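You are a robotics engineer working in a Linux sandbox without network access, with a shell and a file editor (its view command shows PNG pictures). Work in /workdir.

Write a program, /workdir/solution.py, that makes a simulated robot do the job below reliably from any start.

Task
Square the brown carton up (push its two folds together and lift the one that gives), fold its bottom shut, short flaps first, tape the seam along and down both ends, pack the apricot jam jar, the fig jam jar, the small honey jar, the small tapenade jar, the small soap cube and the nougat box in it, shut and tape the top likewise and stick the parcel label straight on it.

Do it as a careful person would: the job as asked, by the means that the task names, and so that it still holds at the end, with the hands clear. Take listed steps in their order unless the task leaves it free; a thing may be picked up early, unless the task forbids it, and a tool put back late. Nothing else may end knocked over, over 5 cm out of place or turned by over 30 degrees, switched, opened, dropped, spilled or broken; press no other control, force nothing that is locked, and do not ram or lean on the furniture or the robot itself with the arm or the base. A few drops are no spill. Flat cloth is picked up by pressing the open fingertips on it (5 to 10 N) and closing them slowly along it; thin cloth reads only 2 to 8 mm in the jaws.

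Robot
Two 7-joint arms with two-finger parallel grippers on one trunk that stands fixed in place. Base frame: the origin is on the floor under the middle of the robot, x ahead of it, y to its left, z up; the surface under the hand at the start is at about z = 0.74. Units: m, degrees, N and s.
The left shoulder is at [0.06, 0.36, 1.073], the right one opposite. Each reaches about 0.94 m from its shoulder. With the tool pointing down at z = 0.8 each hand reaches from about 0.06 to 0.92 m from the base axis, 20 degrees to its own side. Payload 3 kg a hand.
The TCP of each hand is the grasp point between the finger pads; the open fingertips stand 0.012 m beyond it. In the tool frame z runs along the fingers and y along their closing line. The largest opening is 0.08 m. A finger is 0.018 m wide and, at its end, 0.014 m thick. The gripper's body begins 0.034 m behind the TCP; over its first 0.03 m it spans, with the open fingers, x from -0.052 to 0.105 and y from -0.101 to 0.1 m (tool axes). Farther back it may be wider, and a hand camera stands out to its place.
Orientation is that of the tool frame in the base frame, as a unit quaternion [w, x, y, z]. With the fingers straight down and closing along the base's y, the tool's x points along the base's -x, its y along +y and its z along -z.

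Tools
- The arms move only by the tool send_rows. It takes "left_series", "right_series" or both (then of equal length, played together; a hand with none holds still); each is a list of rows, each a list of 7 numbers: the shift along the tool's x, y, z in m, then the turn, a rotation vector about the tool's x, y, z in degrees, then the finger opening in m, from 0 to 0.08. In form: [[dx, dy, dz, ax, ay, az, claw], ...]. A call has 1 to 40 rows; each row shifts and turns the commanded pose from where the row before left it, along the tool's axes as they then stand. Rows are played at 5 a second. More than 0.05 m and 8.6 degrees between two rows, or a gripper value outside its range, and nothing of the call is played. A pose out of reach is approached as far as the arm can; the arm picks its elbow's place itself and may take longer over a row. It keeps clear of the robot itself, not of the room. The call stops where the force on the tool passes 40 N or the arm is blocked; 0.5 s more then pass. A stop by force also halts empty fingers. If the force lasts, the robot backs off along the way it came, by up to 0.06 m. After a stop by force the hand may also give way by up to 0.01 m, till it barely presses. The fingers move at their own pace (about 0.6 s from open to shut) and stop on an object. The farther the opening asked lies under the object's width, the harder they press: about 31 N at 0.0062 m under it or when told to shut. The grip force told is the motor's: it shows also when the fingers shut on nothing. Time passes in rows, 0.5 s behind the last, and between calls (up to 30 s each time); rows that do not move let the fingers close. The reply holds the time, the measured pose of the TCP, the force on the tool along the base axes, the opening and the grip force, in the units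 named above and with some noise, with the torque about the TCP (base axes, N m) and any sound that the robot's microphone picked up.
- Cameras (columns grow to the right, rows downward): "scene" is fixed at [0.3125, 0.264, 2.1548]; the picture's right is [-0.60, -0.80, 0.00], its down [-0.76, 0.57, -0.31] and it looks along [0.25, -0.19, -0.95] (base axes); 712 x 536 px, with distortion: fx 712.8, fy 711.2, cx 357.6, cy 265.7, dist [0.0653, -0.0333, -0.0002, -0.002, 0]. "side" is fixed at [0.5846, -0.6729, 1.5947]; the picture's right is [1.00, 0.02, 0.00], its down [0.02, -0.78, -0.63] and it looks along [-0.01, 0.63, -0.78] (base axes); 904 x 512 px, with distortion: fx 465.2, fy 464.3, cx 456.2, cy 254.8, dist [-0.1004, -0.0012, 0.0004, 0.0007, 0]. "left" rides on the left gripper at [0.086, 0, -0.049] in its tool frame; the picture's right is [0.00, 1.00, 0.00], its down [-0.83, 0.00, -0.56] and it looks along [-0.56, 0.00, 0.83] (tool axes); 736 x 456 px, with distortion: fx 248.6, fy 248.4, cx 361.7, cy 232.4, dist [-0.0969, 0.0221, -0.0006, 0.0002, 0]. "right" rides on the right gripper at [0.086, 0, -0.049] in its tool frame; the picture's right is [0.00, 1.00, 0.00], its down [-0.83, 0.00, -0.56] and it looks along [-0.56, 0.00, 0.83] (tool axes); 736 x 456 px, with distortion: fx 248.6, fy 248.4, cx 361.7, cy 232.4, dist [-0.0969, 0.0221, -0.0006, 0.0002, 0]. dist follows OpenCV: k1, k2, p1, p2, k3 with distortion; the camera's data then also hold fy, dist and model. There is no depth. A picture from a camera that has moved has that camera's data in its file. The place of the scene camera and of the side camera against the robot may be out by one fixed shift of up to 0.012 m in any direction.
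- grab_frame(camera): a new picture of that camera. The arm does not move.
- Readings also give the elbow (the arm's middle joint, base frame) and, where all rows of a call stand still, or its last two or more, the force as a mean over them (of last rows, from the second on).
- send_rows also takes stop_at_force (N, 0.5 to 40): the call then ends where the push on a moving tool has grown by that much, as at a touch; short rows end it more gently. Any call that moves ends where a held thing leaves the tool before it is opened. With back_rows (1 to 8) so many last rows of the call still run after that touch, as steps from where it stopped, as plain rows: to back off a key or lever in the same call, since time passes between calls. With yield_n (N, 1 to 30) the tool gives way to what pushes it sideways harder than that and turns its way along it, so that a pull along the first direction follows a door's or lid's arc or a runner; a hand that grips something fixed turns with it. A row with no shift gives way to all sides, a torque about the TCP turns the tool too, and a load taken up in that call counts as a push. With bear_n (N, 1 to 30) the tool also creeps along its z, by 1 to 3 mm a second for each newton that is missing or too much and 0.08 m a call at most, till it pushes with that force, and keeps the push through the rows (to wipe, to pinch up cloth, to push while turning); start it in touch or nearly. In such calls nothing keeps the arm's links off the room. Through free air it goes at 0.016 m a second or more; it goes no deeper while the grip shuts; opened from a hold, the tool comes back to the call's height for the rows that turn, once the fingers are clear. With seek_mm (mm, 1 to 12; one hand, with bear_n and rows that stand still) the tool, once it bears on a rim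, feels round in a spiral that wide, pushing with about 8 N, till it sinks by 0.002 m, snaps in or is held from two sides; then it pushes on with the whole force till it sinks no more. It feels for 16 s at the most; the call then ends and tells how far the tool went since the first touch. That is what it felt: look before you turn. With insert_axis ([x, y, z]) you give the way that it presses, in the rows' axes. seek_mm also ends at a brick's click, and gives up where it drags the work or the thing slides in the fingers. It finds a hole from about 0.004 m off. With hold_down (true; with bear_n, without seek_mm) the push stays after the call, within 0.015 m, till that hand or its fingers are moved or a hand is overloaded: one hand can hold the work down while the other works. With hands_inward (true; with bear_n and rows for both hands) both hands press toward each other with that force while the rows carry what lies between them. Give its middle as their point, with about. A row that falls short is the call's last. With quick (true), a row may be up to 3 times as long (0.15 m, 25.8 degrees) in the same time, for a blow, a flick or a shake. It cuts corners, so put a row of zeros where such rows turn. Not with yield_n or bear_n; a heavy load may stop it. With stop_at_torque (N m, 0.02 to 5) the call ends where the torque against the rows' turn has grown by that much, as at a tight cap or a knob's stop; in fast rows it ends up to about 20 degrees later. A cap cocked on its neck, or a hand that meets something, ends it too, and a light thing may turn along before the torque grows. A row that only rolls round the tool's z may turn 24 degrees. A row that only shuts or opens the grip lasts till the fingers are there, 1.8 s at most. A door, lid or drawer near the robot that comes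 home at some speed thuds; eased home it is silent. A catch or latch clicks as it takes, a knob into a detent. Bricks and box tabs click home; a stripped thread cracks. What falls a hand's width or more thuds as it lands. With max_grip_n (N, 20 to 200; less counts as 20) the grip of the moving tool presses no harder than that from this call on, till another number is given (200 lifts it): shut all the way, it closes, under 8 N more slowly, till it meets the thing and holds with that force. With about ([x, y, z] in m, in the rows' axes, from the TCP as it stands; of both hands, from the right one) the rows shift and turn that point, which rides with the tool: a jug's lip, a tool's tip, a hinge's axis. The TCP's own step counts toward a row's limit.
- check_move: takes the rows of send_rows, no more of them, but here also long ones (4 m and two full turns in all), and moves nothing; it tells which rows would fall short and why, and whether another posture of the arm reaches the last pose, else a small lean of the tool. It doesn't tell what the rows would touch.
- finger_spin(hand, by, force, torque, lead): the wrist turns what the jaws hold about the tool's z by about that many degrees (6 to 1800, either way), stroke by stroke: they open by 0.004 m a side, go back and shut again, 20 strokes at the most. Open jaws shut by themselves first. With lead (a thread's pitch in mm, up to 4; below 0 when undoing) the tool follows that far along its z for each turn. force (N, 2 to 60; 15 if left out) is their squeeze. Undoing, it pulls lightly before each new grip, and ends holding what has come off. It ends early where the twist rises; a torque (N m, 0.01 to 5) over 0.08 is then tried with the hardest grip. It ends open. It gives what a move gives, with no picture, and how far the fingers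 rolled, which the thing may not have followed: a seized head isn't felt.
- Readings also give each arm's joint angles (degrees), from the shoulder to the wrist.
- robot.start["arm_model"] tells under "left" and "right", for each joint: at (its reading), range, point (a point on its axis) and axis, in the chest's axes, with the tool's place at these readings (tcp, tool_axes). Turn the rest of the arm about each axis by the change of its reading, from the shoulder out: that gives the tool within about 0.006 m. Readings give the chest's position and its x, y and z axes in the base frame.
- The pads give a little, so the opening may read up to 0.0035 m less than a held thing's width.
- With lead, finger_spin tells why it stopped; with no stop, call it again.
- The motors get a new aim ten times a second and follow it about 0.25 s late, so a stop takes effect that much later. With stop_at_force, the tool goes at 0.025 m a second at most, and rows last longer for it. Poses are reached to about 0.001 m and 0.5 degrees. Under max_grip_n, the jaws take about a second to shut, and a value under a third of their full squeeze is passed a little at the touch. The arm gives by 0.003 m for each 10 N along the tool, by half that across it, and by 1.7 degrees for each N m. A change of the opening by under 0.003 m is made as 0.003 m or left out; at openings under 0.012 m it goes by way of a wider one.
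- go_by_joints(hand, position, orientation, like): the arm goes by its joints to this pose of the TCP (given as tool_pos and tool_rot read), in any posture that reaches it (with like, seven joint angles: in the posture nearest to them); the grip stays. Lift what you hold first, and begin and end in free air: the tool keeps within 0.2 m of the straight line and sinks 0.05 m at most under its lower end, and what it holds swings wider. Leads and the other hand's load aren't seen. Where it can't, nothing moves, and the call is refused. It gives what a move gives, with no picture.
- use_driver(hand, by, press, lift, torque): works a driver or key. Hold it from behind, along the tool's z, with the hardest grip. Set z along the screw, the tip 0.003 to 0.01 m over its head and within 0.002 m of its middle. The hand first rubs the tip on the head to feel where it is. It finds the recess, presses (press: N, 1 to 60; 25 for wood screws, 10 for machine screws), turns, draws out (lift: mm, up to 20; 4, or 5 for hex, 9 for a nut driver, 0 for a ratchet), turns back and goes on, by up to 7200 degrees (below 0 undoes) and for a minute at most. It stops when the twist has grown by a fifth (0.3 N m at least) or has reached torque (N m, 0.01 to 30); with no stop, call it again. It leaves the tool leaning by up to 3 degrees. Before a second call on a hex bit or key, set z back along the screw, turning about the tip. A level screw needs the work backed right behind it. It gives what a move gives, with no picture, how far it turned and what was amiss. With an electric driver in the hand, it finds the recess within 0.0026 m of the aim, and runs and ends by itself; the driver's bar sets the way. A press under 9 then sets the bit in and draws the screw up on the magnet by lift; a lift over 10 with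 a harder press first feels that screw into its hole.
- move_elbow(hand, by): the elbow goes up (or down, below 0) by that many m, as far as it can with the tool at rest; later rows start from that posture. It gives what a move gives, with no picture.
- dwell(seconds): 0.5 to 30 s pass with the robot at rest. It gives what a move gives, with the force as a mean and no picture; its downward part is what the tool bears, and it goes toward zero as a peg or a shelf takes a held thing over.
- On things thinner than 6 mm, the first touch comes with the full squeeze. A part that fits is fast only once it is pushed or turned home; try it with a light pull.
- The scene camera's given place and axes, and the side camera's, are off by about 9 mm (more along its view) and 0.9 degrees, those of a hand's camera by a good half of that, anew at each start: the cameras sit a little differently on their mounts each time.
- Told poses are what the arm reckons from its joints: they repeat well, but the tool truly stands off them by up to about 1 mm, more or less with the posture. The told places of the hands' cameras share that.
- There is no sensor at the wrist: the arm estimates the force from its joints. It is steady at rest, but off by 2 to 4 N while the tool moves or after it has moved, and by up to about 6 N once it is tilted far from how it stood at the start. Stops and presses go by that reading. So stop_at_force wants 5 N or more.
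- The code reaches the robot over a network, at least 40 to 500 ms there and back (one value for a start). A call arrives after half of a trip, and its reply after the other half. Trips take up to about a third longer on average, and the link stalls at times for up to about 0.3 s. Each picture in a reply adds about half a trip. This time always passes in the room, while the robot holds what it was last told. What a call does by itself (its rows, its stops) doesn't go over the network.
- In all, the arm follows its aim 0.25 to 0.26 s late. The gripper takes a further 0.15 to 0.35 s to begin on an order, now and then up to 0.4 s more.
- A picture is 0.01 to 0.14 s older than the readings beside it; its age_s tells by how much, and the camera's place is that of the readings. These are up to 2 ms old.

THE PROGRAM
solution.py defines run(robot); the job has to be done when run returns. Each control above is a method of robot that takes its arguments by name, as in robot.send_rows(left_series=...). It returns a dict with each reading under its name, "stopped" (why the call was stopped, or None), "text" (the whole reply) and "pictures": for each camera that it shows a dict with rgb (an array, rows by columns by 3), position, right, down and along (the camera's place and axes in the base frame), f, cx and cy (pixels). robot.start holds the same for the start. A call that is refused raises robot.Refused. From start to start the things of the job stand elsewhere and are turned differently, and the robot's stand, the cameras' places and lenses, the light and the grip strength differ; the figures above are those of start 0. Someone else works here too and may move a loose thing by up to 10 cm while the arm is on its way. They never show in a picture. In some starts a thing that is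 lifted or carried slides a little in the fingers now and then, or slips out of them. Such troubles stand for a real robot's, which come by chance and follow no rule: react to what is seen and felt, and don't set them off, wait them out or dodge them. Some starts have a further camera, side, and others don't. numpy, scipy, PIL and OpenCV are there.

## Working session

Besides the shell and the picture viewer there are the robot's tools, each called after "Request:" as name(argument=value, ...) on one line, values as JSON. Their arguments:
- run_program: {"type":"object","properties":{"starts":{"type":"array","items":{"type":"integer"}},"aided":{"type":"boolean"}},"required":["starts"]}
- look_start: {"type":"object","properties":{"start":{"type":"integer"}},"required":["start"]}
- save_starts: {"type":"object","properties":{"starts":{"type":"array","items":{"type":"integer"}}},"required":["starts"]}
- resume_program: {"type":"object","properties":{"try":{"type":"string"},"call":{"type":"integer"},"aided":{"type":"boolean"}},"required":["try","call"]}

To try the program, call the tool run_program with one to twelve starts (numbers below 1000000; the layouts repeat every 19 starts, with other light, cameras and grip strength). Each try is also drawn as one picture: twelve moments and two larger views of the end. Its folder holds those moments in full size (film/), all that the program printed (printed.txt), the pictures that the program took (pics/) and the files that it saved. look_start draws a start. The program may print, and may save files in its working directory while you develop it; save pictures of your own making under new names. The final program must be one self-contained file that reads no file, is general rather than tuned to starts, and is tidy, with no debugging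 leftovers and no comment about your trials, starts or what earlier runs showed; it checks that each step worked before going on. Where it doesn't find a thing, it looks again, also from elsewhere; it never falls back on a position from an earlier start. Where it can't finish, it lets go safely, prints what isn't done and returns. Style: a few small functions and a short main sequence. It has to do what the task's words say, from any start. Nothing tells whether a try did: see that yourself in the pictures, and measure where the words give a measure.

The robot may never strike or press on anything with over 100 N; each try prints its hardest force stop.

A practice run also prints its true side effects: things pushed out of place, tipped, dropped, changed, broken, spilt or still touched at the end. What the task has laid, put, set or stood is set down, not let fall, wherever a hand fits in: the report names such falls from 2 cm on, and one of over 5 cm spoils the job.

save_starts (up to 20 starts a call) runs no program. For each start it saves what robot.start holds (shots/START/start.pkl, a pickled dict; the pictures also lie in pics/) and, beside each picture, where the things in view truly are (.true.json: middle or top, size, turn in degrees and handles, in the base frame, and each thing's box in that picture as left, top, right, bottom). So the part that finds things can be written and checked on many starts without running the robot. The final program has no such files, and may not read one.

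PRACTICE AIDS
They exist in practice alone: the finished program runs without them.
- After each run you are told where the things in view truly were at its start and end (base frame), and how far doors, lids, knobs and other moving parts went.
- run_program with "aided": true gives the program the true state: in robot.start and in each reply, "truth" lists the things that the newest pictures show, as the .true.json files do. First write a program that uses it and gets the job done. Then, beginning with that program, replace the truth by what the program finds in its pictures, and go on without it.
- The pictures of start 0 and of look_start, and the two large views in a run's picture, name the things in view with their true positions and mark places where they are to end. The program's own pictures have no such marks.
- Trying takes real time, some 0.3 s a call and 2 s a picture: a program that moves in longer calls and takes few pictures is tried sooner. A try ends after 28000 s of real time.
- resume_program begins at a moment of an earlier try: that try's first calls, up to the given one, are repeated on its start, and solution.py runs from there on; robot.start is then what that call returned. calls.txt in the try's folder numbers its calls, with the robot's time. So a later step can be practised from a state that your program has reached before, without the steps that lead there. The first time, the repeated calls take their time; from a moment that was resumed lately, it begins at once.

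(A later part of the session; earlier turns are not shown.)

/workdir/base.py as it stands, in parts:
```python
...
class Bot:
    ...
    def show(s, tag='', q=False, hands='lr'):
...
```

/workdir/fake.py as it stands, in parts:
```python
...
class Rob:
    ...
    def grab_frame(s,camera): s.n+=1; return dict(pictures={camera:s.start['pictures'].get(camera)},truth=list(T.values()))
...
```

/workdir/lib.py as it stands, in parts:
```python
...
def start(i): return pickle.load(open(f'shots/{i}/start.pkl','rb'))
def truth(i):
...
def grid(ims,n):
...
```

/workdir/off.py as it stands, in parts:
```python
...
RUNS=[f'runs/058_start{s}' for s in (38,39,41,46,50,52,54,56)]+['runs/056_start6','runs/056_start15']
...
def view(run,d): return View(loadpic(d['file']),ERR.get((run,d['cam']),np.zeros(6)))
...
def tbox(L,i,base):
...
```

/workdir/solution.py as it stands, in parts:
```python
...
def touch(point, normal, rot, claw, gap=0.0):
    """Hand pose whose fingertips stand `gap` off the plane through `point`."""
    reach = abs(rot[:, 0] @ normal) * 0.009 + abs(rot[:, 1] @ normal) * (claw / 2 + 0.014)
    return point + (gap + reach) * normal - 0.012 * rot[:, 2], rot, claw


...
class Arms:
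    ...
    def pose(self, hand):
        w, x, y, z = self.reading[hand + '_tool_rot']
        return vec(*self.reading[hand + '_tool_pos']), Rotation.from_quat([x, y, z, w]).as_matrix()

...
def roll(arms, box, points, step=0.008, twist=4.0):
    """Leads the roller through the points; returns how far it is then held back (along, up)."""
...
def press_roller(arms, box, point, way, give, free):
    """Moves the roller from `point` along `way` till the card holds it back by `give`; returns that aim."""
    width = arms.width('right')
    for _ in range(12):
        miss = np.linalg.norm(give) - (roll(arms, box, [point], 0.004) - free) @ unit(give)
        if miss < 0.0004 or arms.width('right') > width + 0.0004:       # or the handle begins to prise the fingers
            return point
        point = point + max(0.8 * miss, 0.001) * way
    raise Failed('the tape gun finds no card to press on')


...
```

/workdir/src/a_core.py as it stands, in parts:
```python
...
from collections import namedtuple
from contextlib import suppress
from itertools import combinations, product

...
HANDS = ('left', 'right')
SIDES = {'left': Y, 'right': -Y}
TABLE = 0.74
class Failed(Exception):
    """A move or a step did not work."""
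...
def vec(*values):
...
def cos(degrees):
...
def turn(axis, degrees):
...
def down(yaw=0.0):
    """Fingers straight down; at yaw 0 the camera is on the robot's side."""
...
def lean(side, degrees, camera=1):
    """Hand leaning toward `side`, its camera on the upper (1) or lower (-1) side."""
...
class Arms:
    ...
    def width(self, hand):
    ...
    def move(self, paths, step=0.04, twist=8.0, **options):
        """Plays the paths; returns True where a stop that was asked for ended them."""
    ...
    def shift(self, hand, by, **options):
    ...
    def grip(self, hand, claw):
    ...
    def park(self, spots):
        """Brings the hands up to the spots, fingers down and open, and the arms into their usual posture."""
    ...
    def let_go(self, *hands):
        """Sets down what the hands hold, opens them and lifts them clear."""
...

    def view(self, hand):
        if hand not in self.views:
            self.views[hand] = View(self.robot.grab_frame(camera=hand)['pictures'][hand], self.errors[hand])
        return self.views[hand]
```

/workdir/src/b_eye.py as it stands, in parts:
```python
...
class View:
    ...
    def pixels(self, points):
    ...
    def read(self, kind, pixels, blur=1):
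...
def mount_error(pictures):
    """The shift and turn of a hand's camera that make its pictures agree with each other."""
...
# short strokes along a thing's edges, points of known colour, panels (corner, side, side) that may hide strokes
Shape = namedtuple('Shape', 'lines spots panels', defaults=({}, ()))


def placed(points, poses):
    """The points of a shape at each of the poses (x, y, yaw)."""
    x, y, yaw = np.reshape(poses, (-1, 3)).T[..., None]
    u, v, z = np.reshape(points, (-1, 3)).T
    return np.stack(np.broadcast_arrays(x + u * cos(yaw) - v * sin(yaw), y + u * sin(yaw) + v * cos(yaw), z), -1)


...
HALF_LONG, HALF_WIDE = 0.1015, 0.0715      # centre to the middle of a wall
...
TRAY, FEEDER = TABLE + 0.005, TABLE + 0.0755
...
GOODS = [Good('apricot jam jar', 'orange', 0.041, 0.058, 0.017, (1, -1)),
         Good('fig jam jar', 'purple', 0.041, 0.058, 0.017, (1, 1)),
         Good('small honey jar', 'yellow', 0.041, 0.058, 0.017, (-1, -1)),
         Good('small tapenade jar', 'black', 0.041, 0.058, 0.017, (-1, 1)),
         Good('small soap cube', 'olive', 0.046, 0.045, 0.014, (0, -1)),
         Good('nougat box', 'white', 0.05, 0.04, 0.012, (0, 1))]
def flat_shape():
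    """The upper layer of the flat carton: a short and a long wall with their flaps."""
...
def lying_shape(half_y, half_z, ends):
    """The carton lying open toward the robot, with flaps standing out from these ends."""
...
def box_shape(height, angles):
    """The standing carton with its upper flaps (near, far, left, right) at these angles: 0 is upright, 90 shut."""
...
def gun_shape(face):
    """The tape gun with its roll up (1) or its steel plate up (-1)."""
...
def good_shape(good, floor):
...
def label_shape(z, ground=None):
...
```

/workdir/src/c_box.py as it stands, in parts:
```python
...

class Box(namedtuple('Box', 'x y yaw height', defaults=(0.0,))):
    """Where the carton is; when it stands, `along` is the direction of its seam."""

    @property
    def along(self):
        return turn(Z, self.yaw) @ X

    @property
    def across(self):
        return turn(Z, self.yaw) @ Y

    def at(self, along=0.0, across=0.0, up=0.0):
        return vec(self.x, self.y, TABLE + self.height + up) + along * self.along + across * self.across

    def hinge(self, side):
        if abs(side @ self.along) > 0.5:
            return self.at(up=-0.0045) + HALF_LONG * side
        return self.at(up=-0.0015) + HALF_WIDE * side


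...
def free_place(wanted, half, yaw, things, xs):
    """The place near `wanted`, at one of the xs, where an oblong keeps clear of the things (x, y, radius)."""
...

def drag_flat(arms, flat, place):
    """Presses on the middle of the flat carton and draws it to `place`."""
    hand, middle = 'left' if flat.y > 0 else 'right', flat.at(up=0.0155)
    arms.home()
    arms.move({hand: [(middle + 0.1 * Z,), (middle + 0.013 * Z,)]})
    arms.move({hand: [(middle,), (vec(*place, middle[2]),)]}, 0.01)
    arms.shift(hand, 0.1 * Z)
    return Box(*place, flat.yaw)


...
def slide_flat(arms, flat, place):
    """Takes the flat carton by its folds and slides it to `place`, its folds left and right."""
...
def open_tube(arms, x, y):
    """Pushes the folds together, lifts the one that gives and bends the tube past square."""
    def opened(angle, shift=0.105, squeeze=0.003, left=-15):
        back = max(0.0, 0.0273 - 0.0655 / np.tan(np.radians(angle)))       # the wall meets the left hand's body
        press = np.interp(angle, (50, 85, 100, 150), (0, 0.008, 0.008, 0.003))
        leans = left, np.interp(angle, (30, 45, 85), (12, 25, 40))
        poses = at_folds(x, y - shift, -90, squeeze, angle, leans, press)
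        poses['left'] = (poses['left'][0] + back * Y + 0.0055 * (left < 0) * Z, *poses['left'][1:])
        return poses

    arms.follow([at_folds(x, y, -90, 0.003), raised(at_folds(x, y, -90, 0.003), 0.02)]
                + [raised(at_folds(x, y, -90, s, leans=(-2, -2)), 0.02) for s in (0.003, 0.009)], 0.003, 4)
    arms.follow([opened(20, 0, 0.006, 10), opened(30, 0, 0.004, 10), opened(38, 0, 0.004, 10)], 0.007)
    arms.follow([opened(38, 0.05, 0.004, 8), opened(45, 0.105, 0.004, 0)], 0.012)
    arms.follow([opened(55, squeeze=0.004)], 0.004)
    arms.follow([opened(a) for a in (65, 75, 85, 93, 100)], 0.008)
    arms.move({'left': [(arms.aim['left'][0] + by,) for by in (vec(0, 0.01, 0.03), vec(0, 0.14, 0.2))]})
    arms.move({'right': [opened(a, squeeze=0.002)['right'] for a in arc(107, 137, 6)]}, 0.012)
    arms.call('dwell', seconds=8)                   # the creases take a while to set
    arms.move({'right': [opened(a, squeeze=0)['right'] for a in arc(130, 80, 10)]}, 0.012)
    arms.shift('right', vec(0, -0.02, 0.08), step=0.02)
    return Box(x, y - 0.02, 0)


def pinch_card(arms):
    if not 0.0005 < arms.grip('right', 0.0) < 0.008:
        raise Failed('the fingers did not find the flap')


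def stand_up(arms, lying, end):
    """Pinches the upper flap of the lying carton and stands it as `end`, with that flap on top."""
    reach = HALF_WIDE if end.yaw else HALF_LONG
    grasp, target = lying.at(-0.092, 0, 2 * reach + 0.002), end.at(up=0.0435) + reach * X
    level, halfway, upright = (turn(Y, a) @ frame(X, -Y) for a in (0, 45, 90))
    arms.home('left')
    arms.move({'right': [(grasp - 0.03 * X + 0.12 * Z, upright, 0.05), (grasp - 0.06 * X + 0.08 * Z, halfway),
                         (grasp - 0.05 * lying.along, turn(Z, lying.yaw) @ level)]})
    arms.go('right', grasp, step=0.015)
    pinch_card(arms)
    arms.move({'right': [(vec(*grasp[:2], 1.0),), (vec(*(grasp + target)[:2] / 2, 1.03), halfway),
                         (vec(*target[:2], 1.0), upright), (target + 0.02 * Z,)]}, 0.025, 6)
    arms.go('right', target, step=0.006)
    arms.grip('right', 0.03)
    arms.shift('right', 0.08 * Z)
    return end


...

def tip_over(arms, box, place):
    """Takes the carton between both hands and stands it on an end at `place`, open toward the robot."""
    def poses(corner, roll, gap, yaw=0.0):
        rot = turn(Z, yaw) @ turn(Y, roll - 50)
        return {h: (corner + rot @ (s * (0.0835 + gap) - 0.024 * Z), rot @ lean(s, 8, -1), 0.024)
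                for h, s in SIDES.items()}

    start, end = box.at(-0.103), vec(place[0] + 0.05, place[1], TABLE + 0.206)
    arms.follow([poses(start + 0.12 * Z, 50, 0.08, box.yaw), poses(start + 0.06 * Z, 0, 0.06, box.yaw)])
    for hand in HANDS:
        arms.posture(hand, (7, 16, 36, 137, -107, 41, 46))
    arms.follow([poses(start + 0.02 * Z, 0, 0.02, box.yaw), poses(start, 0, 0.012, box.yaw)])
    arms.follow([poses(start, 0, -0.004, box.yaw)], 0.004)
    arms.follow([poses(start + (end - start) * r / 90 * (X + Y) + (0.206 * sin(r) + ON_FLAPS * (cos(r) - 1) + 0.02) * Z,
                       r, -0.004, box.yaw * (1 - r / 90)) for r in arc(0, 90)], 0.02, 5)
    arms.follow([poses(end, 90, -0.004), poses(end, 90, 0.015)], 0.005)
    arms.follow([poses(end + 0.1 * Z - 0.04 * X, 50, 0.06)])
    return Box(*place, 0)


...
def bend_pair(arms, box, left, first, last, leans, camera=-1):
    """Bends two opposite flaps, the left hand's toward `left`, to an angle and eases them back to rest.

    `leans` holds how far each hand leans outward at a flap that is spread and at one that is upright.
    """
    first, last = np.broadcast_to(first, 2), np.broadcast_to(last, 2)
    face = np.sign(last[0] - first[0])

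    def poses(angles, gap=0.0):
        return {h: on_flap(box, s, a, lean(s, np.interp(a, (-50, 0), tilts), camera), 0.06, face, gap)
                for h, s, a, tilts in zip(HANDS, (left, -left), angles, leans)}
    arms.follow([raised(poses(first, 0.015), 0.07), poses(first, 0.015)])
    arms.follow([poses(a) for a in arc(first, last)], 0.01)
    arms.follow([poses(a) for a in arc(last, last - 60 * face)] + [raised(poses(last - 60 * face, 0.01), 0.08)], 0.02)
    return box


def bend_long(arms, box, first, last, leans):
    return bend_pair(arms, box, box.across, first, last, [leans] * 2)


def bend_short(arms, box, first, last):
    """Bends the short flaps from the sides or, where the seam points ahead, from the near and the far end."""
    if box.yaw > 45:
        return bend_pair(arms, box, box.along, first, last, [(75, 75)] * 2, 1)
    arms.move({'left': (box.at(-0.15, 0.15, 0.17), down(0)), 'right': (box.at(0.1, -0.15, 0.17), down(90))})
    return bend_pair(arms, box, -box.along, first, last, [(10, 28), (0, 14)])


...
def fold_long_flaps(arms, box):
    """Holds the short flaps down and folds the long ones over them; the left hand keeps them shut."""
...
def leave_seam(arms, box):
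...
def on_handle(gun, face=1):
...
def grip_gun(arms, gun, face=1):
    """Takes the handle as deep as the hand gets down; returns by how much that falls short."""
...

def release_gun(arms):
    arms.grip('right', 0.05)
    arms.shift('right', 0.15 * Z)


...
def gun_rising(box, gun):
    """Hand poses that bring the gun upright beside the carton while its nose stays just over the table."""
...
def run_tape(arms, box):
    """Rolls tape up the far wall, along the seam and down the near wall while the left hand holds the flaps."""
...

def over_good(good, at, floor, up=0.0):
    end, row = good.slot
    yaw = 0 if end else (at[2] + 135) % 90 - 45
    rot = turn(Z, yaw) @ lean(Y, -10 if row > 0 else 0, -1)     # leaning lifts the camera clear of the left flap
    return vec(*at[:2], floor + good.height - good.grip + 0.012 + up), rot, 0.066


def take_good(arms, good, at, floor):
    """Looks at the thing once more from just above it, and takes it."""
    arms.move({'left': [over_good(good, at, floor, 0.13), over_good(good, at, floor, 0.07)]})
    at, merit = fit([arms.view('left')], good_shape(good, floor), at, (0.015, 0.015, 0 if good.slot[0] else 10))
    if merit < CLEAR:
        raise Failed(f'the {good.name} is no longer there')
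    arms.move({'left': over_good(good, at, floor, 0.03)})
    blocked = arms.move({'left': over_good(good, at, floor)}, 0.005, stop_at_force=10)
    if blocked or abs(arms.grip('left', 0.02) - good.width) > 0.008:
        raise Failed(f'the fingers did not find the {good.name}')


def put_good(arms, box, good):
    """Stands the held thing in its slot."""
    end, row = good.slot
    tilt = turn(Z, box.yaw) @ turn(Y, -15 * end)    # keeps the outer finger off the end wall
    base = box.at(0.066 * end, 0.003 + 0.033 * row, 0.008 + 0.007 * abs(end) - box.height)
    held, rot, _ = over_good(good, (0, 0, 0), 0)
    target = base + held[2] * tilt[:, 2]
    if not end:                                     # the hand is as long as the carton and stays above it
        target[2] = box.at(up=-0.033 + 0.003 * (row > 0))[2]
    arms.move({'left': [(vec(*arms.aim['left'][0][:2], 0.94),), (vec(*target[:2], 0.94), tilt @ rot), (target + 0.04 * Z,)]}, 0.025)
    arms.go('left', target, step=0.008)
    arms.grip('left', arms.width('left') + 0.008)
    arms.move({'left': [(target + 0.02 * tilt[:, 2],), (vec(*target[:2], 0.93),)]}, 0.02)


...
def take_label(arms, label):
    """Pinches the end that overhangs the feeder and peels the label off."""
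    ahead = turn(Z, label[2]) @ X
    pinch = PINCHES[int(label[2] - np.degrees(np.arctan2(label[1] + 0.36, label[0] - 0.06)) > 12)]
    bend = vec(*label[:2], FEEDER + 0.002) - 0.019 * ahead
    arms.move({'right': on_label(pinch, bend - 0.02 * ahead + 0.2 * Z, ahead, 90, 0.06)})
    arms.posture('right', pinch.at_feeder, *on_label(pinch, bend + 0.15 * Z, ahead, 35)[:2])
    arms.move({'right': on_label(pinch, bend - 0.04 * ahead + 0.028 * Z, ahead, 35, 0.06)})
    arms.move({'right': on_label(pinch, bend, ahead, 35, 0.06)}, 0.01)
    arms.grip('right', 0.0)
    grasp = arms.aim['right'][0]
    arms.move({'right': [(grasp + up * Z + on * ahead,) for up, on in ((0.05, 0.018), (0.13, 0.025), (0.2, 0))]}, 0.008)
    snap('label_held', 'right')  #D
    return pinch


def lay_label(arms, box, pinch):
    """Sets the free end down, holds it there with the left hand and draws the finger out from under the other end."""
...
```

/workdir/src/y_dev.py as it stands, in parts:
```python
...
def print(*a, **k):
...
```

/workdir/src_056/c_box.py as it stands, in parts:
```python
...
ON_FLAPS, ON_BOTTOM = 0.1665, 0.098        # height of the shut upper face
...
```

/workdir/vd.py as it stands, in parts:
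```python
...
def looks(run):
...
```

View /workdir/start0/pics/000_side.png

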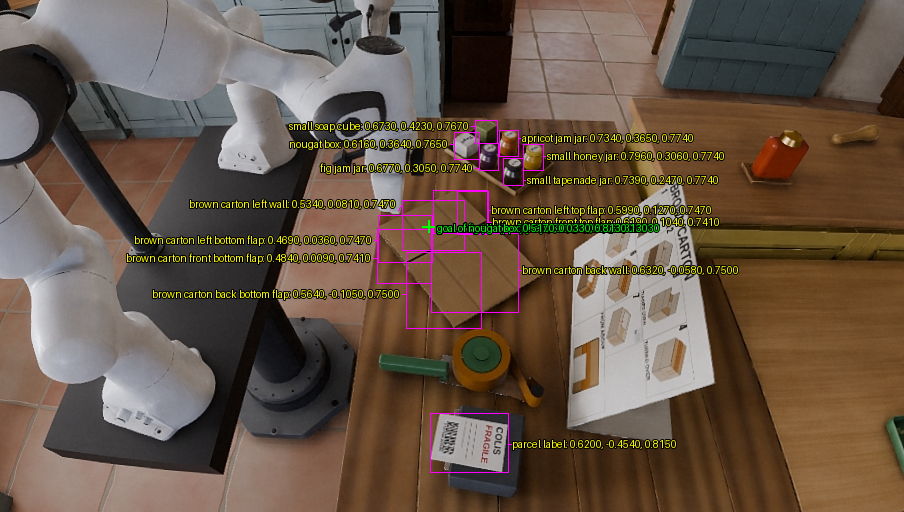

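```bash
cd /workdir && cat > t_tape.py <<'EOF'
from off import *
exec(open('src/c_box.py').read())
def tones(v,P):
    px=v.pixels(P[None])[0]; im=np.log(cv2.GaussianBlur(v.rgb.astype(np.float32),(0,0),1)+12)
    c=cv2.remap(im,px[None],None,cv2.INTER_LINEAR)[0]; return np.c_[c[:,0]-c[:,1],c[:,1]-c[:,2],c[:,1]], v.read('orange',px[None])[0]
ims=[]
for run in RUNS:
    L=looks(run); top=False; b=None
    for i,d in enumerate(L):
        top|=d['tag']=='t_open'
        if d['tag'] in('b_taped','t_taped','ends') and d['cam']!='scene':
            if d['tag']!='ends':
                p,_=tbox(L,i,0)
                if p is None: continue
                b=Box(*p,ON_BOTTOM if top else ON_FLAPS)
            v=view(run,d)
            if d['tag']=='ends':
                e=-1 if d['cam']=='left' else 1
                on=np.array([b.at(e*0.103,a,-z) for a in(-0.01,0.01) for z in (0.01,0.025,0.04)]); off=np.array([b.at(e*0.103,a,-z) for a in(-0.05,0.05) for z in (0.01,0.025,0.04)])
                ims.append(cv2.resize(v.rgb[:,:,::-1],None,fx=.6,fy=.6,interpolation=cv2.INTER_AREA))
            else:
                on=np.array([b.at(u,a) for a in(-0.01,0.01) for u in np.linspace(-.09,.09,7)]); off=np.array([b.at(u,a) for a in(-0.05,0.05) for u in np.linspace(-.09,.09,7)])
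            (t1,o1),(t0,o0)=tones(v,on),tones(v,off)
            print(run[5:],d['tag'],d['cam'],'tape',np.median(t1,0).round(2),'or %.2f..%.2f'%(o1.min(),o1.max()),'card',np.median(t0,0).round(2),'or %.2f..%.2f'%(o0.min(),o0.max()))
cv2.imwrite('v/m.png',grid(ims[:6],3))
EOF
python t_tape.py
```

```text
058_start52 b_taped left tape [0.5  1.8  4.44] or 0.76..0.90 card [0.27 0.34 4.62] or 0.00..0.00
058_start52 b_taped right tape [0.46 1.52 4.55] or 0.63..0.73 card [0.24 0.32 4.7 ] or 0.00..0.00
058_start52 ends left tape [0.41 0.96 4.9 ] or 0.16..0.41 card [0.18 0.19 5.04] or 0.00..0.00
058_start52 ends right tape [0.52 1.62 4.24] or 0.80..0.89 card [0.32 0.44 4.32] or 0.00..0.01
056_start6 b_taped left tape [0.51 2.06 4.75] or 0.55..0.84 card [0.28 0.34 4.92] or 0.00..0.00
056_start6 b_taped right tape [0.47 1.44 4.58] or 0.65..0.84 card [0.26 0.31 4.73] or 0.00..0.00
056_start6 t_taped left tape [0.5  1.63 4.85] or 0.59..0.75 card [0.27 0.32 5.05] or 0.00..0.00
056_start6 t_taped right tape [0.47 1.38 4.67] or 0.56..0.81 card [0.24 0.29 4.84] or 0.00..0.00
056_start15 b_taped left tape [0.53 1.91 4.45] or 0.89..0.97 card [0.3  0.44 4.64] or 0.00..0.01
056_start15 b_taped right tape [0.5  1.83 4.41] or 0.80..0.87 card [0.27 0.41 4.57] or 0.00..0.00
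056_start15 t_taped left tape [0.53 1.86 4.41] or 0.89..0.95 card [0.3  0.43 4.59] or 0.00..0.01
056_start15 t_taped right tape [0.49 2.   4.56] or 0.74..0.88 card [0.27 0.4  4.75] or 0.00..0.00
```

View /workdir/v/m.png

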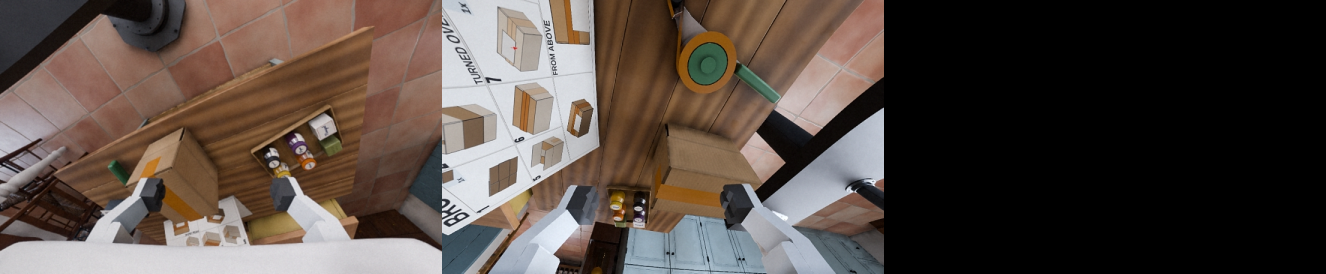

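```bash
cd /workdir && python - <<'EOF'
import re
p='src/c_box.py'; s=open(p).read()
def rep(a,b,n=1):
    global s
    assert s.count(a)>=1,a
    s=s.replace(a,b) if n==0 else s.replace(a,b,n)
rep('''class Box(namedtuple('Box', 'x y yaw height', defaults=(0.0,))):
    """Where the carton is; when it stands, `along` is the direction of its seam."""

''','''LYING = {'flat': flat_shape(), 'tube': lying_shape(0.1025, 0.0725, (-1, 1)), 'on end': lying_shape(0.0725, 0.1025, (-1,))}
UPRIGHT, SHUT = (0,) * 4, (90,) * 4


class Box(namedtuple('Box', 'x y yaw form height', defaults=(0.0,))):
    """The carton: its form is a way of lying or, where it stands, the angles of its flaps. The seam runs `along`."""

    @property
    def shape(self):
        return LYING.get(self.form) or box_shape(self.height, self.form)

''')
rep('''def drag_flat(arms, flat, place):
    """Presses on the middle of the flat carton and draws it to `place`."""''','''def drag_flat(arms, flat, goal):
    """Presses on the middle of the flat carton and draws it over the table."""''')
rep('''(vec(*place, middle[2]),)]}, 0.01)
    arms.shift(hand, 0.1 * Z)
    return Box(*place, flat.yaw)
''','''(goal.at(up=0.0155),)]}, 0.01)
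    arms.shift(hand, 0.1 * Z)
''')
rep('''    return Box(x, y - 0.02, 0)
''','''

def square_up(arms, flat, tube):
    slide_flat(arms, flat, (tube.x, tube.y + 0.02))
    open_tube(arms, tube.x, tube.y + 0.02)
''')
rep("    return end\n","",0)
rep('''def tip_over(arms, box, place):
    """Takes the carton between both hands and stands it on an end at `place`, open toward the robot."""''','''def tip_over(arms, box, goal):
    """Takes the carton between both hands and stands it on an end, open toward the robot."""''')
rep("vec(place[0] + 0.05, place[1], TABLE + 0.206)","goal.at(0.05, 0, 0.206)")
rep("    return Box(*place, 0)\n","")
rep('''    first, last = np.broadcast_to(first, 2), np.broadcast_to(last, 2)
''','''    first, last = vec(*first), np.broadcast_to(last, 2)
''')
rep("poses(first, 0.015), 0.07), poses(first, 0.015)])","poses(first, 0.018), 0.07), poses(first, 0.018)])")
rep('''0.08)], 0.02)
    return box


def bend_long(arms, box, first, last, leans):
    return bend_pair(arms, box, box.across, first, last, [leans] * 2)


def bend_short(arms, box, first, last):
    """Bends the short flaps from the sides or, where the seam points ahead, from the near and the far end."""
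    if box.yaw > 45:
        return bend_pair(arms, box, box.along, first, last, [(75, 75)] * 2, 1)
    arms.move({'left': (box.at(-0.15, 0.15, 0.17), down(0)), 'right': (box.at(0.1, -0.15, 0.17), down(90))})
    return bend_pair(arms, box, -box.along, first, last, [(10, 28), (0, 14)])
''','''0.08)], 0.02)


def bend_long(arms, box, last, leans):
    bend_pair(arms, box, box.across, box.form[2:], last, [leans] * 2)


def bend_short(arms, box, last):
    """Bends the short flaps from the sides or, where the seam points ahead, from the near and the far end."""
    if box.yaw > 45:
        bend_pair(arms, box, box.along, box.form[1::-1], last, [(75, 75)] * 2, 1)
    else:
        arms.move({'left': (box.at(-0.15, 0.15, 0.17), down(0)), 'right': (box.at(0.1, -0.15, 0.17), down(90))})
        bend_pair(arms, box, -box.along, box.form[:2], last, [(10, 28), (0, 14)])
''')
rep('''def release_gun(arms):
    arms.grip('right', 0.05)
    arms.shift('right', 0.15 * Z)
''','''def lay_gun(arms, gun, height):
    """Carries the held gun at this height over the table to the pose `gun` and lays it down."""
    grasp, rot = on_handle(gun)
    over = grasp + height * Z
    arms.move({'right': [(vec(*arms.aim['right'][0][:2], over[2]),), (over, rot), (grasp + 0.025 * Z,)]}, 0.015, 5)
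    arms.go('right', grasp, step=0.005, stop_at_force=10)
    arms.grip('right', 0.05)
    arms.shift('right', 0.15 * Z)
''')
rep('''def over_good(good, at, floor, up=0.0):''','''def over_good(good, at, up=0.0):''')
rep("floor + good.height - good.grip + 0.012 + up","TRAY + good.height - good.grip + 0.012 + up")
rep("def take_good(arms, good, at, floor):","def take_good(arms, good, at):")
rep("at, floor, 0.13","at, 0.13"); rep("at, floor, 0.07","at, 0.07"); rep("at, floor, 0.03","at, 0.03"); rep("over_good(good, at, floor)","over_good(good, at)")
rep("good_shape(good, floor), at","good_shape(good, TRAY), at")
rep("held, rot, _ = over_good(good, (0, 0, 0), 0)\n    target = base + held[2] * tilt[:, 2]","held, rot, _ = over_good(good, (0, 0, 0))\n    target = base + (held[2] - TRAY) * tilt[:, 2]")
open(p,'w').write(s)
p='src/b_eye.py'; s=open(p).read()
rep("def placed(points, poses):","def placed(points, poses):")
rep("'lines spots panels', defaults=({}, ()))\n","'lines spots panels', defaults=({}, ()))\nCLEAR, FAIR = 0.55, 0.35        # how well a shape has to match: one with colours, one without\n")
open(p,'w').write(s)
p='src/a_core.py'; s=open(p).read()
rep("from contextlib import suppress","from contextlib import contextmanager, suppress")
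rep('''    def view(self, hand):''','''    @contextmanager
    def trying(self, *hands):
        """Lets go where a move fails; the look that follows tells how things stand."""
        try:
            yield
        except Failed as trouble:
            print('Trouble:', trouble)
            self.let_go(*hands)

    def view(self, hand):''')
open(p,'w').write(s)
EOF
cat > src/d_job.py <<'EOF'


# ---------------------------------------------------------------- looking

TRIES = 3
SURVEY = ((0.45, 0.28, 1.08, 0, 0), (0.58, 0.36, 1.0, 60, 0), (0.66, 0.3, 0.98, 0, 34),     # x, y, z, yaw, tilt
          (0.58, 0.24, 1.0, -60, 0), (0.52, 0.36, 0.98, 0, 0), (0.58, 0.16, 1.04, 0, 0))
VIEWPOINTS = ((0.65, 0.28), (0.65, 0.5), (0.8, 0.35), (0.52, 0.35), (0.65, 0.1))


def calibrate(arms):
    """Looks over the table from several poses to learn how the cameras sit on the hands."""
    pictures = {h: [] for h in HANDS}
    arms.home()
    for x, y, z, yaw, tilt in SURVEY:
        arms.move({h: (vec(x, 0, z) + y * s, turn(Z, yaw * s[1]) @ lean(-X, -tilt, -1)) for h, s in SIDES.items()})
        for hand in HANDS:
            pictures[hand].append(arms.view(hand).picture)
    arms.errors, arms.views = {h: mount_error(pictures[h]) for h in HANDS}, {}


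def find(arms, hand, name, shapes, spin, last=None):
    """Looks for a thing from above where it last was, else from elsewhere; returns its pose and its shape's number."""
    spots = [vec(x, y * SIDES[hand][1], 0) for x, y in VIEWPOINTS]
    for spot in spots if last is None else [last, *spots]:
        for _ in range(2):
            over = vec(min(spot[0] - 0.03, 0.74), spot[1], 0.98)
            if np.linalg.norm(arms.aim[hand][0] - over) > 0.001:
                arms.go(hand, over, down(), 0.08)
            fits = [fit([arms.view(hand)], shape, spot, (0.2, 0.2, spin)) for shape in shapes]
            number = np.argmax([merit for _, merit in fits])
            pose, merit = fits[number]
            if merit > CLEAR and (last is None or np.linalg.norm((pose - spot)[:2]) < 0.05):
                return pose, number
            if merit < FAIR:
                break
            spot = pose
    raise Failed(f'the {name} is nowhere to be seen')


def find_good(arms, good, last=None):
    return find(arms, 'left', good.name, [good_shape(good, TRAY)], 0 if good.slot[0] else 45, last)[0]


def find_gun(arms, last=None):
    """The gun's pose, and whether its roll is up (1) or down (-1)."""
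    pose, number = find(arms, 'right', 'tape gun', [gun_shape(1), gun_shape(-1)], 180, last)
    return vec(*pose[:2], (pose[2] + 180) % 360 - 180), 1 - 2 * number


def find_label(arms, last=None):
    return find(arms, 'right', 'label', [label_shape(FEEDER, 'slate')], 90, last)[0]


def see_carton(arms, *guesses, hands=HANDS):
    """Looks at the carton; returns the guess that fits best, moved to where the carton is."""
    top = max(guess.shape.lines[..., 2].max() for guess in guesses)
    for back, aside in ((0.04, 0.2), (0.1, 0.26), (-0.03, 0.17)):
        arms.park({h: vec(guesses[0].x - back, guesses[0].y, max(top + 0.17, 1.04)) + aside * SIDES[h] for h in hands})
        fits = [(*fit([arms.view(h) for h in hands], guess.shape, vec(*guess[:3]),
                      (0.14, 0.25, 180) if guess.form == 'flat' else (0.11, 0.11, 40)), guess) for guess in guesses]
        pose, merit, guess = max(fits, key=lambda found: found[1])
        if merit > FAIR:
            return Box(*pose, *guess[3:])
    raise Failed('the carton is not to be seen in the form that it should have')


def is_taped(arms, box):
    """Whether tape lies on both sides of the seam, all along it, and down both end walls."""
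    def tape_at(hand, points):
        return arms.view(hand).read('orange', arms.view(hand).pixels(np.array([points]))) > 0.05

    seam = [box.at(along, across) for along in np.linspace(-0.09, 0.09, 7) for across in (-0.01, 0.01)]
    along_seam = np.mean(tape_at('left', seam) | tape_at('right', seam)) > 0.9
    arms.move({'left': (box.at(-0.18, 0.2, 0.16), down(-25)), 'right': (box.at(0.15, -0.17, 0.14), down(110))})
    down_ends = [tape_at(hand, [box.at(end, across, -depth) for across in (-0.01, 0, 0.01) for depth in (0.01, 0.02, 0.03)]).mean()
                 for hand, end in zip(HANDS, (-HALF_LONG, HALF_LONG))]
    note('tape', along_seam, down_ends)  #D
    return along_seam and min(down_ends) > 0.6


def is_packed(arms, box, good):
    arms.go('left', box.at(-0.01, 0, 0.16), down(), 0.08)
    slot = vec(*box.at(0.066 * good.slot[0], 0.033 * good.slot[1])[:2], box.yaw)
    return fit([arms.view('left')], good_shape(good, TABLE + 0.006), slot, (0.02, 0.02, 0 if good.slot[0] else 25))[1] > FAIR


# ---------------------------------------------------------------- the job

class Job:
    """The steps of the job, each of which is checked and, if need be, done again."""

    def __init__(self, arms):
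        self.arms, self.box, self.goods, self.gun, self.label, self.line = arms, None, {}, None, None, 0.0

    def advance(self, goal, act, *details):
        """Acts on the carton till it is seen to be like `goal`."""
        for _ in range(TRIES):
            box, halfway = self.box, []
            with self.arms.trying():
                act(self.arms, box, *details or [goal])
            if details:
                halfway = [box._replace(form=form) for form in set(product(*zip(box.form, goal.form)))]
            self.box = see_carton(self.arms, *dict.fromkeys([goal, box, *halfway]))
            if self.box[3:] == goal[3:] and abs(self.box.yaw - goal.yaw) < 30:
                return
        raise Failed('the carton does not take the form that it should')

    def bend(self, form, act, *details):
        self.advance(self.box._replace(form=form), act, *details)

    def look_round(self):
        calibrate(self.arms)
        self.goods = {good: find_good(self.arms, good) for good in GOODS}
        self.gun, self.label = find_gun(self.arms)[0], find_label(self.arms)
        self.box = see_carton(self.arms, Box(0.62, 0, -90, 'flat'))

    def square_up(self):
        gun = placed([(0.035, 0.0075, 0.06), (-0.06, -0.017, 0.02), (-0.12, -0.017, 0.02)], self.gun)[0]
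        things, flat = np.vstack([gun, *((x, y, 0.06) for x, y, _ in self.goods.values())]), self.box
        self.line = np.clip(free_place(vec(0.585, -0.02), (0.115, 0.14), 0, things, [0.585])[1], -0.08, 0.045)
        room = free_place(vec(*flat[:2]), (0.205, 0.118), flat.yaw, things, np.linspace(0.56, 0.73 - 0.17 * abs(cos(flat.yaw)), 8))
        if np.linalg.norm(room - flat[:2]) > 0.012:         # the hands need room at its folds
            self.advance(Box(*room, *flat[2:]), drag_flat)
        x, y = free_place(vec(0.57, (self.box.y - 0.01) / 2), (0.205, 0.118), -90, things, [0.57])
        self.advance(Box(x, y - 0.02, 0, 'tube'), square_up)

    def fold_bottom(self):
        self.advance(Box(0.6, self.line, 90, UPRIGHT, ON_FLAPS), stand_up)
        self.bend((53, 53, 0, 0), bend_short, 112)
        self.advance(self.box._replace(x=0.61, y=self.line, yaw=0), swing_round)
        self.bend((53, 53, -27, -27), bend_long, -58, (5, 5))

    def turn_over(self):
        self.advance(Box(0.57, self.line, 0, 'on end'), tip_over)
        self.advance(Box(0.57, self.line, 0, UPRIGHT, ON_BOTTOM), stand_up)
        self.bend((0, 0, -76, -65), bend_long, (-148, -125), (0, 5))
        self.bend((-50, -50, -76, -65), bend_short, -100)

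    def pack(self, good):
        self.arms.home('right')
        for _ in range(TRIES):
            at = self.goods[good] = find_good(self.arms, good, self.goods[good])
            with self.arms.trying('left'):
                take_good(self.arms, good, at)
                put_good(self.arms, self.box, good)
            if is_packed(self.arms, self.box, good):
                return
            self.box = see_carton(self.arms, self.box, hands=['left'])
        raise Failed(f'the {good.name} does not get into the carton')

    def fold_top(self):
        self.box = see_carton(self.arms, self.box)
        self.bend((57, 57, -76, -65), bend_short, 116)
        self.bend((57, 57, -27, -27), bend_long, 0, (35, 35))

    def take_gun(self):
        """Takes the gun up beside the carton; returns where it lay before it was first lifted."""
        home = None
        for _ in range(2 * TRIES):
            self.gun, face = find_gun(self.arms, self.gun)
            with self.arms.trying('right'):
                if face < 0:
                    raise Failed('the tape gun lies on its roll')
                short = grip_gun(self.arms, self.gun)
                home = self.gun if home is None else home
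                if short < 0.004 and is_near(self.gun, home, 0.06, 30):
                    self.arms.move({'right': gun_rising(self.box, self.gun)}, 0.02, 5)
                    return home
                self.gun = home + 0.02 * Y * is_near(self.gun, home, 0.02, 30)
                lay_gun(self.arms, self.gun, 0.09)
        raise Failed('the tape gun does not stay in the hand')

    def return_gun(self, home):
        with self.arms.trying('right'):
            self.arms.move({'right': gun_rising(self.box, home)[::-1]}, 0.02, 5)
            lay_gun(self.arms, home, 0.03)
        for _ in range(TRIES):
            self.gun, face = find_gun(self.arms, home)
            if face > 0 and is_near(self.gun, home, 0.025, 15):
                return
            with self.arms.trying('right'):
                if face < 0:
                    raise Failed('the tape gun lies on its roll')
                grip_gun(self.arms, self.gun)
                lay_gun(self.arms, home, 0.09)
        raise Failed('the tape gun does not get back to its place')

    def seal(self):
        """Folds the long flaps over the short ones and tapes them."""
        fold_long_flaps(self.arms, self.box)
        self.box = see_carton(self.arms, self.box._replace(form=SHUT), hands=['right'])
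        home = self.take_gun()
        run_tape(self.arms, self.box)
        leave_seam(self.arms, self.box)
        self.return_gun(home)
        self.box = see_carton(self.arms, self.box)
        if not is_taped(self.arms, self.box):
            raise Failed('the tape does not lie as it should')
        self.arms.home()

    def stick_label(self):
        for _ in range(TRIES):
            self.label = find_label(self.arms, self.label)
            with self.arms.trying():
                lay_label(self.arms, self.box, take_label(self.arms, self.label))
            self.box = box = see_carton(self.arms, self.box)
            pose, merit = fit([self.arms.view(h) for h in HANDS], label_shape(box.at()[2]), vec(*box[:3]), (0.05, 0.05, 30))
            note('label off', turn(Z, -box.yaw)[:2, :2] @ (pose - box[:3])[:2], pose[2] - box.yaw, merit)  #D
            if merit > CLEAR and abs(pose[2] - box.yaw) < 8:
                return
        raise Failed('the label does not lie straight on the carton')


def is_near(pose, other, distance, degrees):
    return np.linalg.norm((pose - other)[:2]) < distance and abs(pose[2] - other[2]) < degrees


def run(robot):
    job = Job(Arms(robot))
    steps = [('find the things', job.look_round), ('square the carton up', job.square_up),
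             ('fold the bottom', job.fold_bottom), ('shut and tape the bottom', job.seal), ('turn the carton over', job.turn_over),
             *((f'pack the {good.name}', partial(job.pack, good)) for good in GOODS),
             ('fold the top', job.fold_top), ('shut and tape the top', job.seal), ('stick the label on', job.stick_label),
             ('take the hands clear', job.arms.home)]
    steps = prepare(job, steps)  #D
    for done, (_, step) in enumerate(steps):
        try:
            step()
        except Failed as trouble:
            abort(trouble)  #D
            job.arms.let_go()
            print(f'Stopped, as {trouble}. Not done:', '; '.join(text for text, _ in steps[done:]))
            return
EOF
sed -i 's/^from itertools import/from functools import partial\nfrom itertools import/' src/a_core.py
cat > src/y_dev.py <<'EOF'


# ================= development harness
import builtins, json, sys, time
def print(*a, **k):
    with open('log.txt', 'a') as f: builtins.print(*a, file=f)
np.set_printoptions(precision=4, suppress=True, linewidth=200)
def f0(v, k=1): return ','.join('%.0f' % x for x in np.asarray(v)*k)
K3 = vec(1e3, 1e3, 1)
SKIP = ('call', 'move', 'go', 'shift', 'grip', 'follow', 'view', 'posture', 'home', 'fit', 'tape_at', 'snap', 'note', 'who')
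def who():
    f = sys._getframe(2)
    while f.f_code.co_name in SKIP or f.f_code.co_name[0] == '<': f = f.f_back
    return f.f_code.co_name
class Spy:
    def __init__(s, robot): s.r = robot; s.n = CALL0; s.start = robot.start; s.Refused = robot.Refused; s.truth = {}; s.all = {}; s.take(robot.start); s.tag = None
    def take(s, rep):
        if rep.get('truth'): s.truth = {t['name']: t for t in rep['truth']}; s.all.update(s.truth)
    def __getattr__(s, k):
        def call(**kw):
            s.n += 1; w = who(); rep = getattr(s.r, k)(**kw); s.take(rep)
            if k == 'grab_frame':
                p = rep['pictures'][kw['camera']]
                with open('looks.jsonl', 'a') as f:
                    f.write(json.dumps(dict(tag=s.tag or w, cam=kw['camera'], call=s.n, position=list(map(float, p['position'])), truth=s.truth, err=list(A.errors.get(kw['camera'], [])),
                        pose=[A.pose(h)[0].tolist()+A.pose(h)[1].ravel().tolist()+[A.width(h)] for h in HANDS]))+'\n')
                return rep
            notes = [l.replace('heard: ', '') for l in rep.get('text', '').split('\n') if ': [' not in l and '_width' not in l and '_grasp' not in l and not l.startswith(('clock', 'stop'))]
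            hs = [h for h in HANDS if h+'_series' in kw or kw.get('hand') == h]
            print(f'#{s.n} {w}', *[f"|{h[0]} {f0(rep[h+'_tool_pos'],1e3)} e {f0(vec(*rep[h+'_tool_pos'])-A.aim[h][0],1e3)} F {f0(rep[h+'_force'])}" + (f" w {1e3*rep[h+'_width']:.1f}" if rep[h+'_grasp_force'] > 3 else '') for h in hs],
                  '|', state(), *(['NOTE', notes] if notes else []), *(['STOP', rep['stopped'][:90]] if rep.get('stopped') else []))
            return rep
        return call
def state():
    T = A.robot.truth; c = T.get('brown carton', {}); i = T.get('brown carton inside', {}); g = T.get('green tape gun')
    a = {''.join(w[0] for w in k.split()[2:4]).upper(): t['now'] for k, t in T.items() if 'now' in t and 'carton' in k}
    w = [180-v if k == 'BW' else v for k, v in a.items() if k[1] == 'W']
    return ('th %.0f ' % w[0] if w else '') + ' '.join('%s:%.0f' % kv for kv in sorted(a.items()) if kv[0][1] != 'W' and abs(kv[1]) > 1.5) + (f" in {f0(i['top'],1000)} y{i['yaw']:.0f}" if i else '')
def note(*a): print('   >', *a)
def snap(tag, *cams):
    A.robot.tag = tag
    for c in cams: A.robot.grab_frame(camera=c)
    A.robot.tag = None
def truly(name):
    t = A.robot.truth.get(name) or A.robot.all.get(name)
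    return t and f"true {f0(t['centre'],1e3)} y{t['yaw']:.0f} t{t['tilt']:.0f}"
def logged(fn, show):
    def wrapper(*a, **k):
        MERITS.clear(); t = time.process_time()
        try: r = fn(*a, **k)
        except Failed: print('   >', fn.__name__, 'FAILED', MERITS); raise
        print(f'   > {A.robot.n}', fn.__name__, show(r, *a), MERITS[-8:], '%.0fs' % (time.process_time()-t)); return r
    return wrapper
MERITS = []; _fit = fit
def fit(*a):
    r = _fit(*a); MERITS.append(round(float(r[1]), 2)); return r
FULL = {'tape gun': 'green tape gun', 'label': 'parcel label'}
find = logged(find, lambda r, a, h, name, *_: f'{name} {f0(r[0],K3)} n{r[1]} {truly(FULL.get(name, name))}')
see_carton = logged(see_carton, lambda r, *_: f'{f0(r[:3],K3)} {r.form} | {state()}')
is_packed = logged(is_packed, lambda r, a, b, g: f'{r} {g.name} box {f0(b[:3],K3)} {truly(g.name)}')
def abort(trouble):
    print('FAILED', trouble); snap('abort', 'scene', 'left', 'right')
def lit(v): return np.round(np.asarray(v, float), 5).tolist()
def prepare(job, steps):
    def wrap(i, text, step):
        def go():
            b = job.box
            print(f'== {i} {text} t={A.reading.get("clock")} STATE', dict(step=i, call=A.robot.n, errors={h: lit(e) for h, e in A.errors.items()}, box=b and (*lit(b[:3]), *b[3:]), goods=[lit(p) for p in job.goods.values()],
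                  gun=None if job.gun is None else lit(job.gun), label=None if job.label is None else lit(job.label), line=float(job.line)))
            step()
        return text, go
    steps = [wrap(i, *s) for i, s in enumerate(steps)]
    if STATE:
        A.errors = {h: vec(*e) for h, e in STATE['errors'].items()}; job.box = Box(*STATE['box']); job.goods = dict(zip(GOODS, np.array(STATE['goods'])))
        job.gun, job.label, job.line = vec(*STATE['gun']), vec(*STATE['label']), STATE['line']; steps = steps[STATE['step']:]
    return experiment(job, steps)
_run, _Arms = run, Arms
def Arms(robot):
    global A
    A = _Arms(robot); return A
def run(robot): _run(Spy(robot))
EOF
cat > e.py <<'EOF'
STATE=None
CALL0=STATE['call'] if STATE else 0
def experiment(job, steps): return steps
EOF
cat > B <<'EOF'
#!/bin/bash
# B: development build; B clean: final build
if [ "$1" = clean ]; then cat src/[a-d]*.py | grep -v '#D$' > solution.py; python chk.py solution.py u; else cat src/*.py e.py > solution.py; python chk.py; fi
EOF
./B clean; wc solution.py; ./B
```

```text
unused ['run']
 1067  6804 53045 solution.py
```

```bash
cd /workdir && cat > fake.py <<'EOF'
"""Dry run against a robot that only echoes poses, with a blind fit, to catch coding errors."""
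import sys,json,os,numpy as np
from scipy.spatial.transform import Rotation as R
import lib
os.makedirs('/tmp/fk',exist_ok=True)
class Rob:
    Refused=RuntimeError
    def __init__(s): s.start=dict(lib.start(0)); s.r=dict(s.start); s.t=0; s.n=0
    def rep(s): r=dict(s.r); r.update(text='',stopped=None); return r
    def send_rows(s,**k):
        f=sys._getframe(); names=[]
        while f: names.append(f.f_code.co_name); f=f.f_back
        for h in('left','right'):
            rows=k.get(h+'_series')
            if not rows: continue
            assert len(rows)<=40; json.dumps(rows)
            p=np.array(s.r[h+'_tool_pos']); q=s.r[h+'_tool_rot']; M=R.from_quat(np.roll(q,-1))
            for r in rows:
                assert np.linalg.norm(r[:3])<=0.05 and np.linalg.norm(r[3:6])<=8.6 and 0<=r[6]<=0.08,r
                p=p+M.apply(r[:3]); M=M*R.from_rotvec(np.radians(r[3:6]))
            s.r[h+'_tool_pos']=p; s.r[h+'_tool_rot']=np.roll(M.as_quat(),1)
            s.r[h+'_width']=0.045 if rows[-1][6]==0.02 else 0.0025 if 'pinch_card' in names else 0.022 if rows[-1][6]==0 else rows[-1][6]
        s.t+=len(rows or k['left_series'])/5+0.5
        return s.rep()
    def go_by_joints(s,hand,position,orientation,like): s.r[hand+'_tool_pos']=position; s.r[hand+'_tool_rot']=orientation; return s.rep()
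    def dwell(s,seconds): return s.rep()
    def grab_frame(s,camera): s.n+=1; return dict(pictures={camera:s.start['pictures'].get(camera)})
src=open('solution.py').read().replace("raise Failed('the tape gun finds no card to press on')","return point").replace('return along_seam and','return True or'); rob=Rob(); os.chdir('/tmp/fk'); os.system('rm -f log.txt looks.jsonl'); g={}; exec(src,g)
g['_fit' if '_fit' in g else 'fit']=lambda v,s,guess,sp:(np.array(guess,float),0.9); g['mount_error']=lambda p:np.zeros(6)
g['run'](rob); print(rob.t,rob.n); os.system('grep -c . log.txt; grep -a "Trouble\|FAILED" log.txt; tail -2 log.txt | cut -c1-150')
EOF
python fake.py; cat > L <<'EOF'
#!/bin/bash
# L run-dir [pattern] [width]: the log without the single moves, or with those that match
R=runs/$1; echo $R $(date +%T); cat $(find $R -name log.txt) | grep -aE "^[^#]|STOP${2:+|$2}" | sed -e 's/ STATE.*//;s/[BFLR][BT]:-\?0 //g' -e 's/ 0\./ ./g;s/-0\./-./g;s/\[0\./[./g;s/  */ /g;s/, /,/g' | cut -c1-${3:-200}
EOF
```

```text
346
== 14 take the hands clear t=0.0 STATE {'step': 14, 'call': 369, 'errors': {'left': [0.0, 0.0, 0.0, 0.0, 0.0, 0.0], 'right': [0.0, 0.0, 0.0, 0.0, 0.0,
#370 park |l 450,280,1080 e -0,0,0 F 0,0,0 |r 450,-280,1080 e 0,-0,-0 F 0,0,0 |  NOTE ['']
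668.6999999999999 86/workdir/fake.py:30: SyntaxWarning: invalid escape sequence '\|'
  g['run'](rob); print(rob.t,rob.n); os.system('grep -c . log.txt; grep -a "Trouble\|FAILED" log.txt; tail -2 log.txt | cut -c1-150')
```

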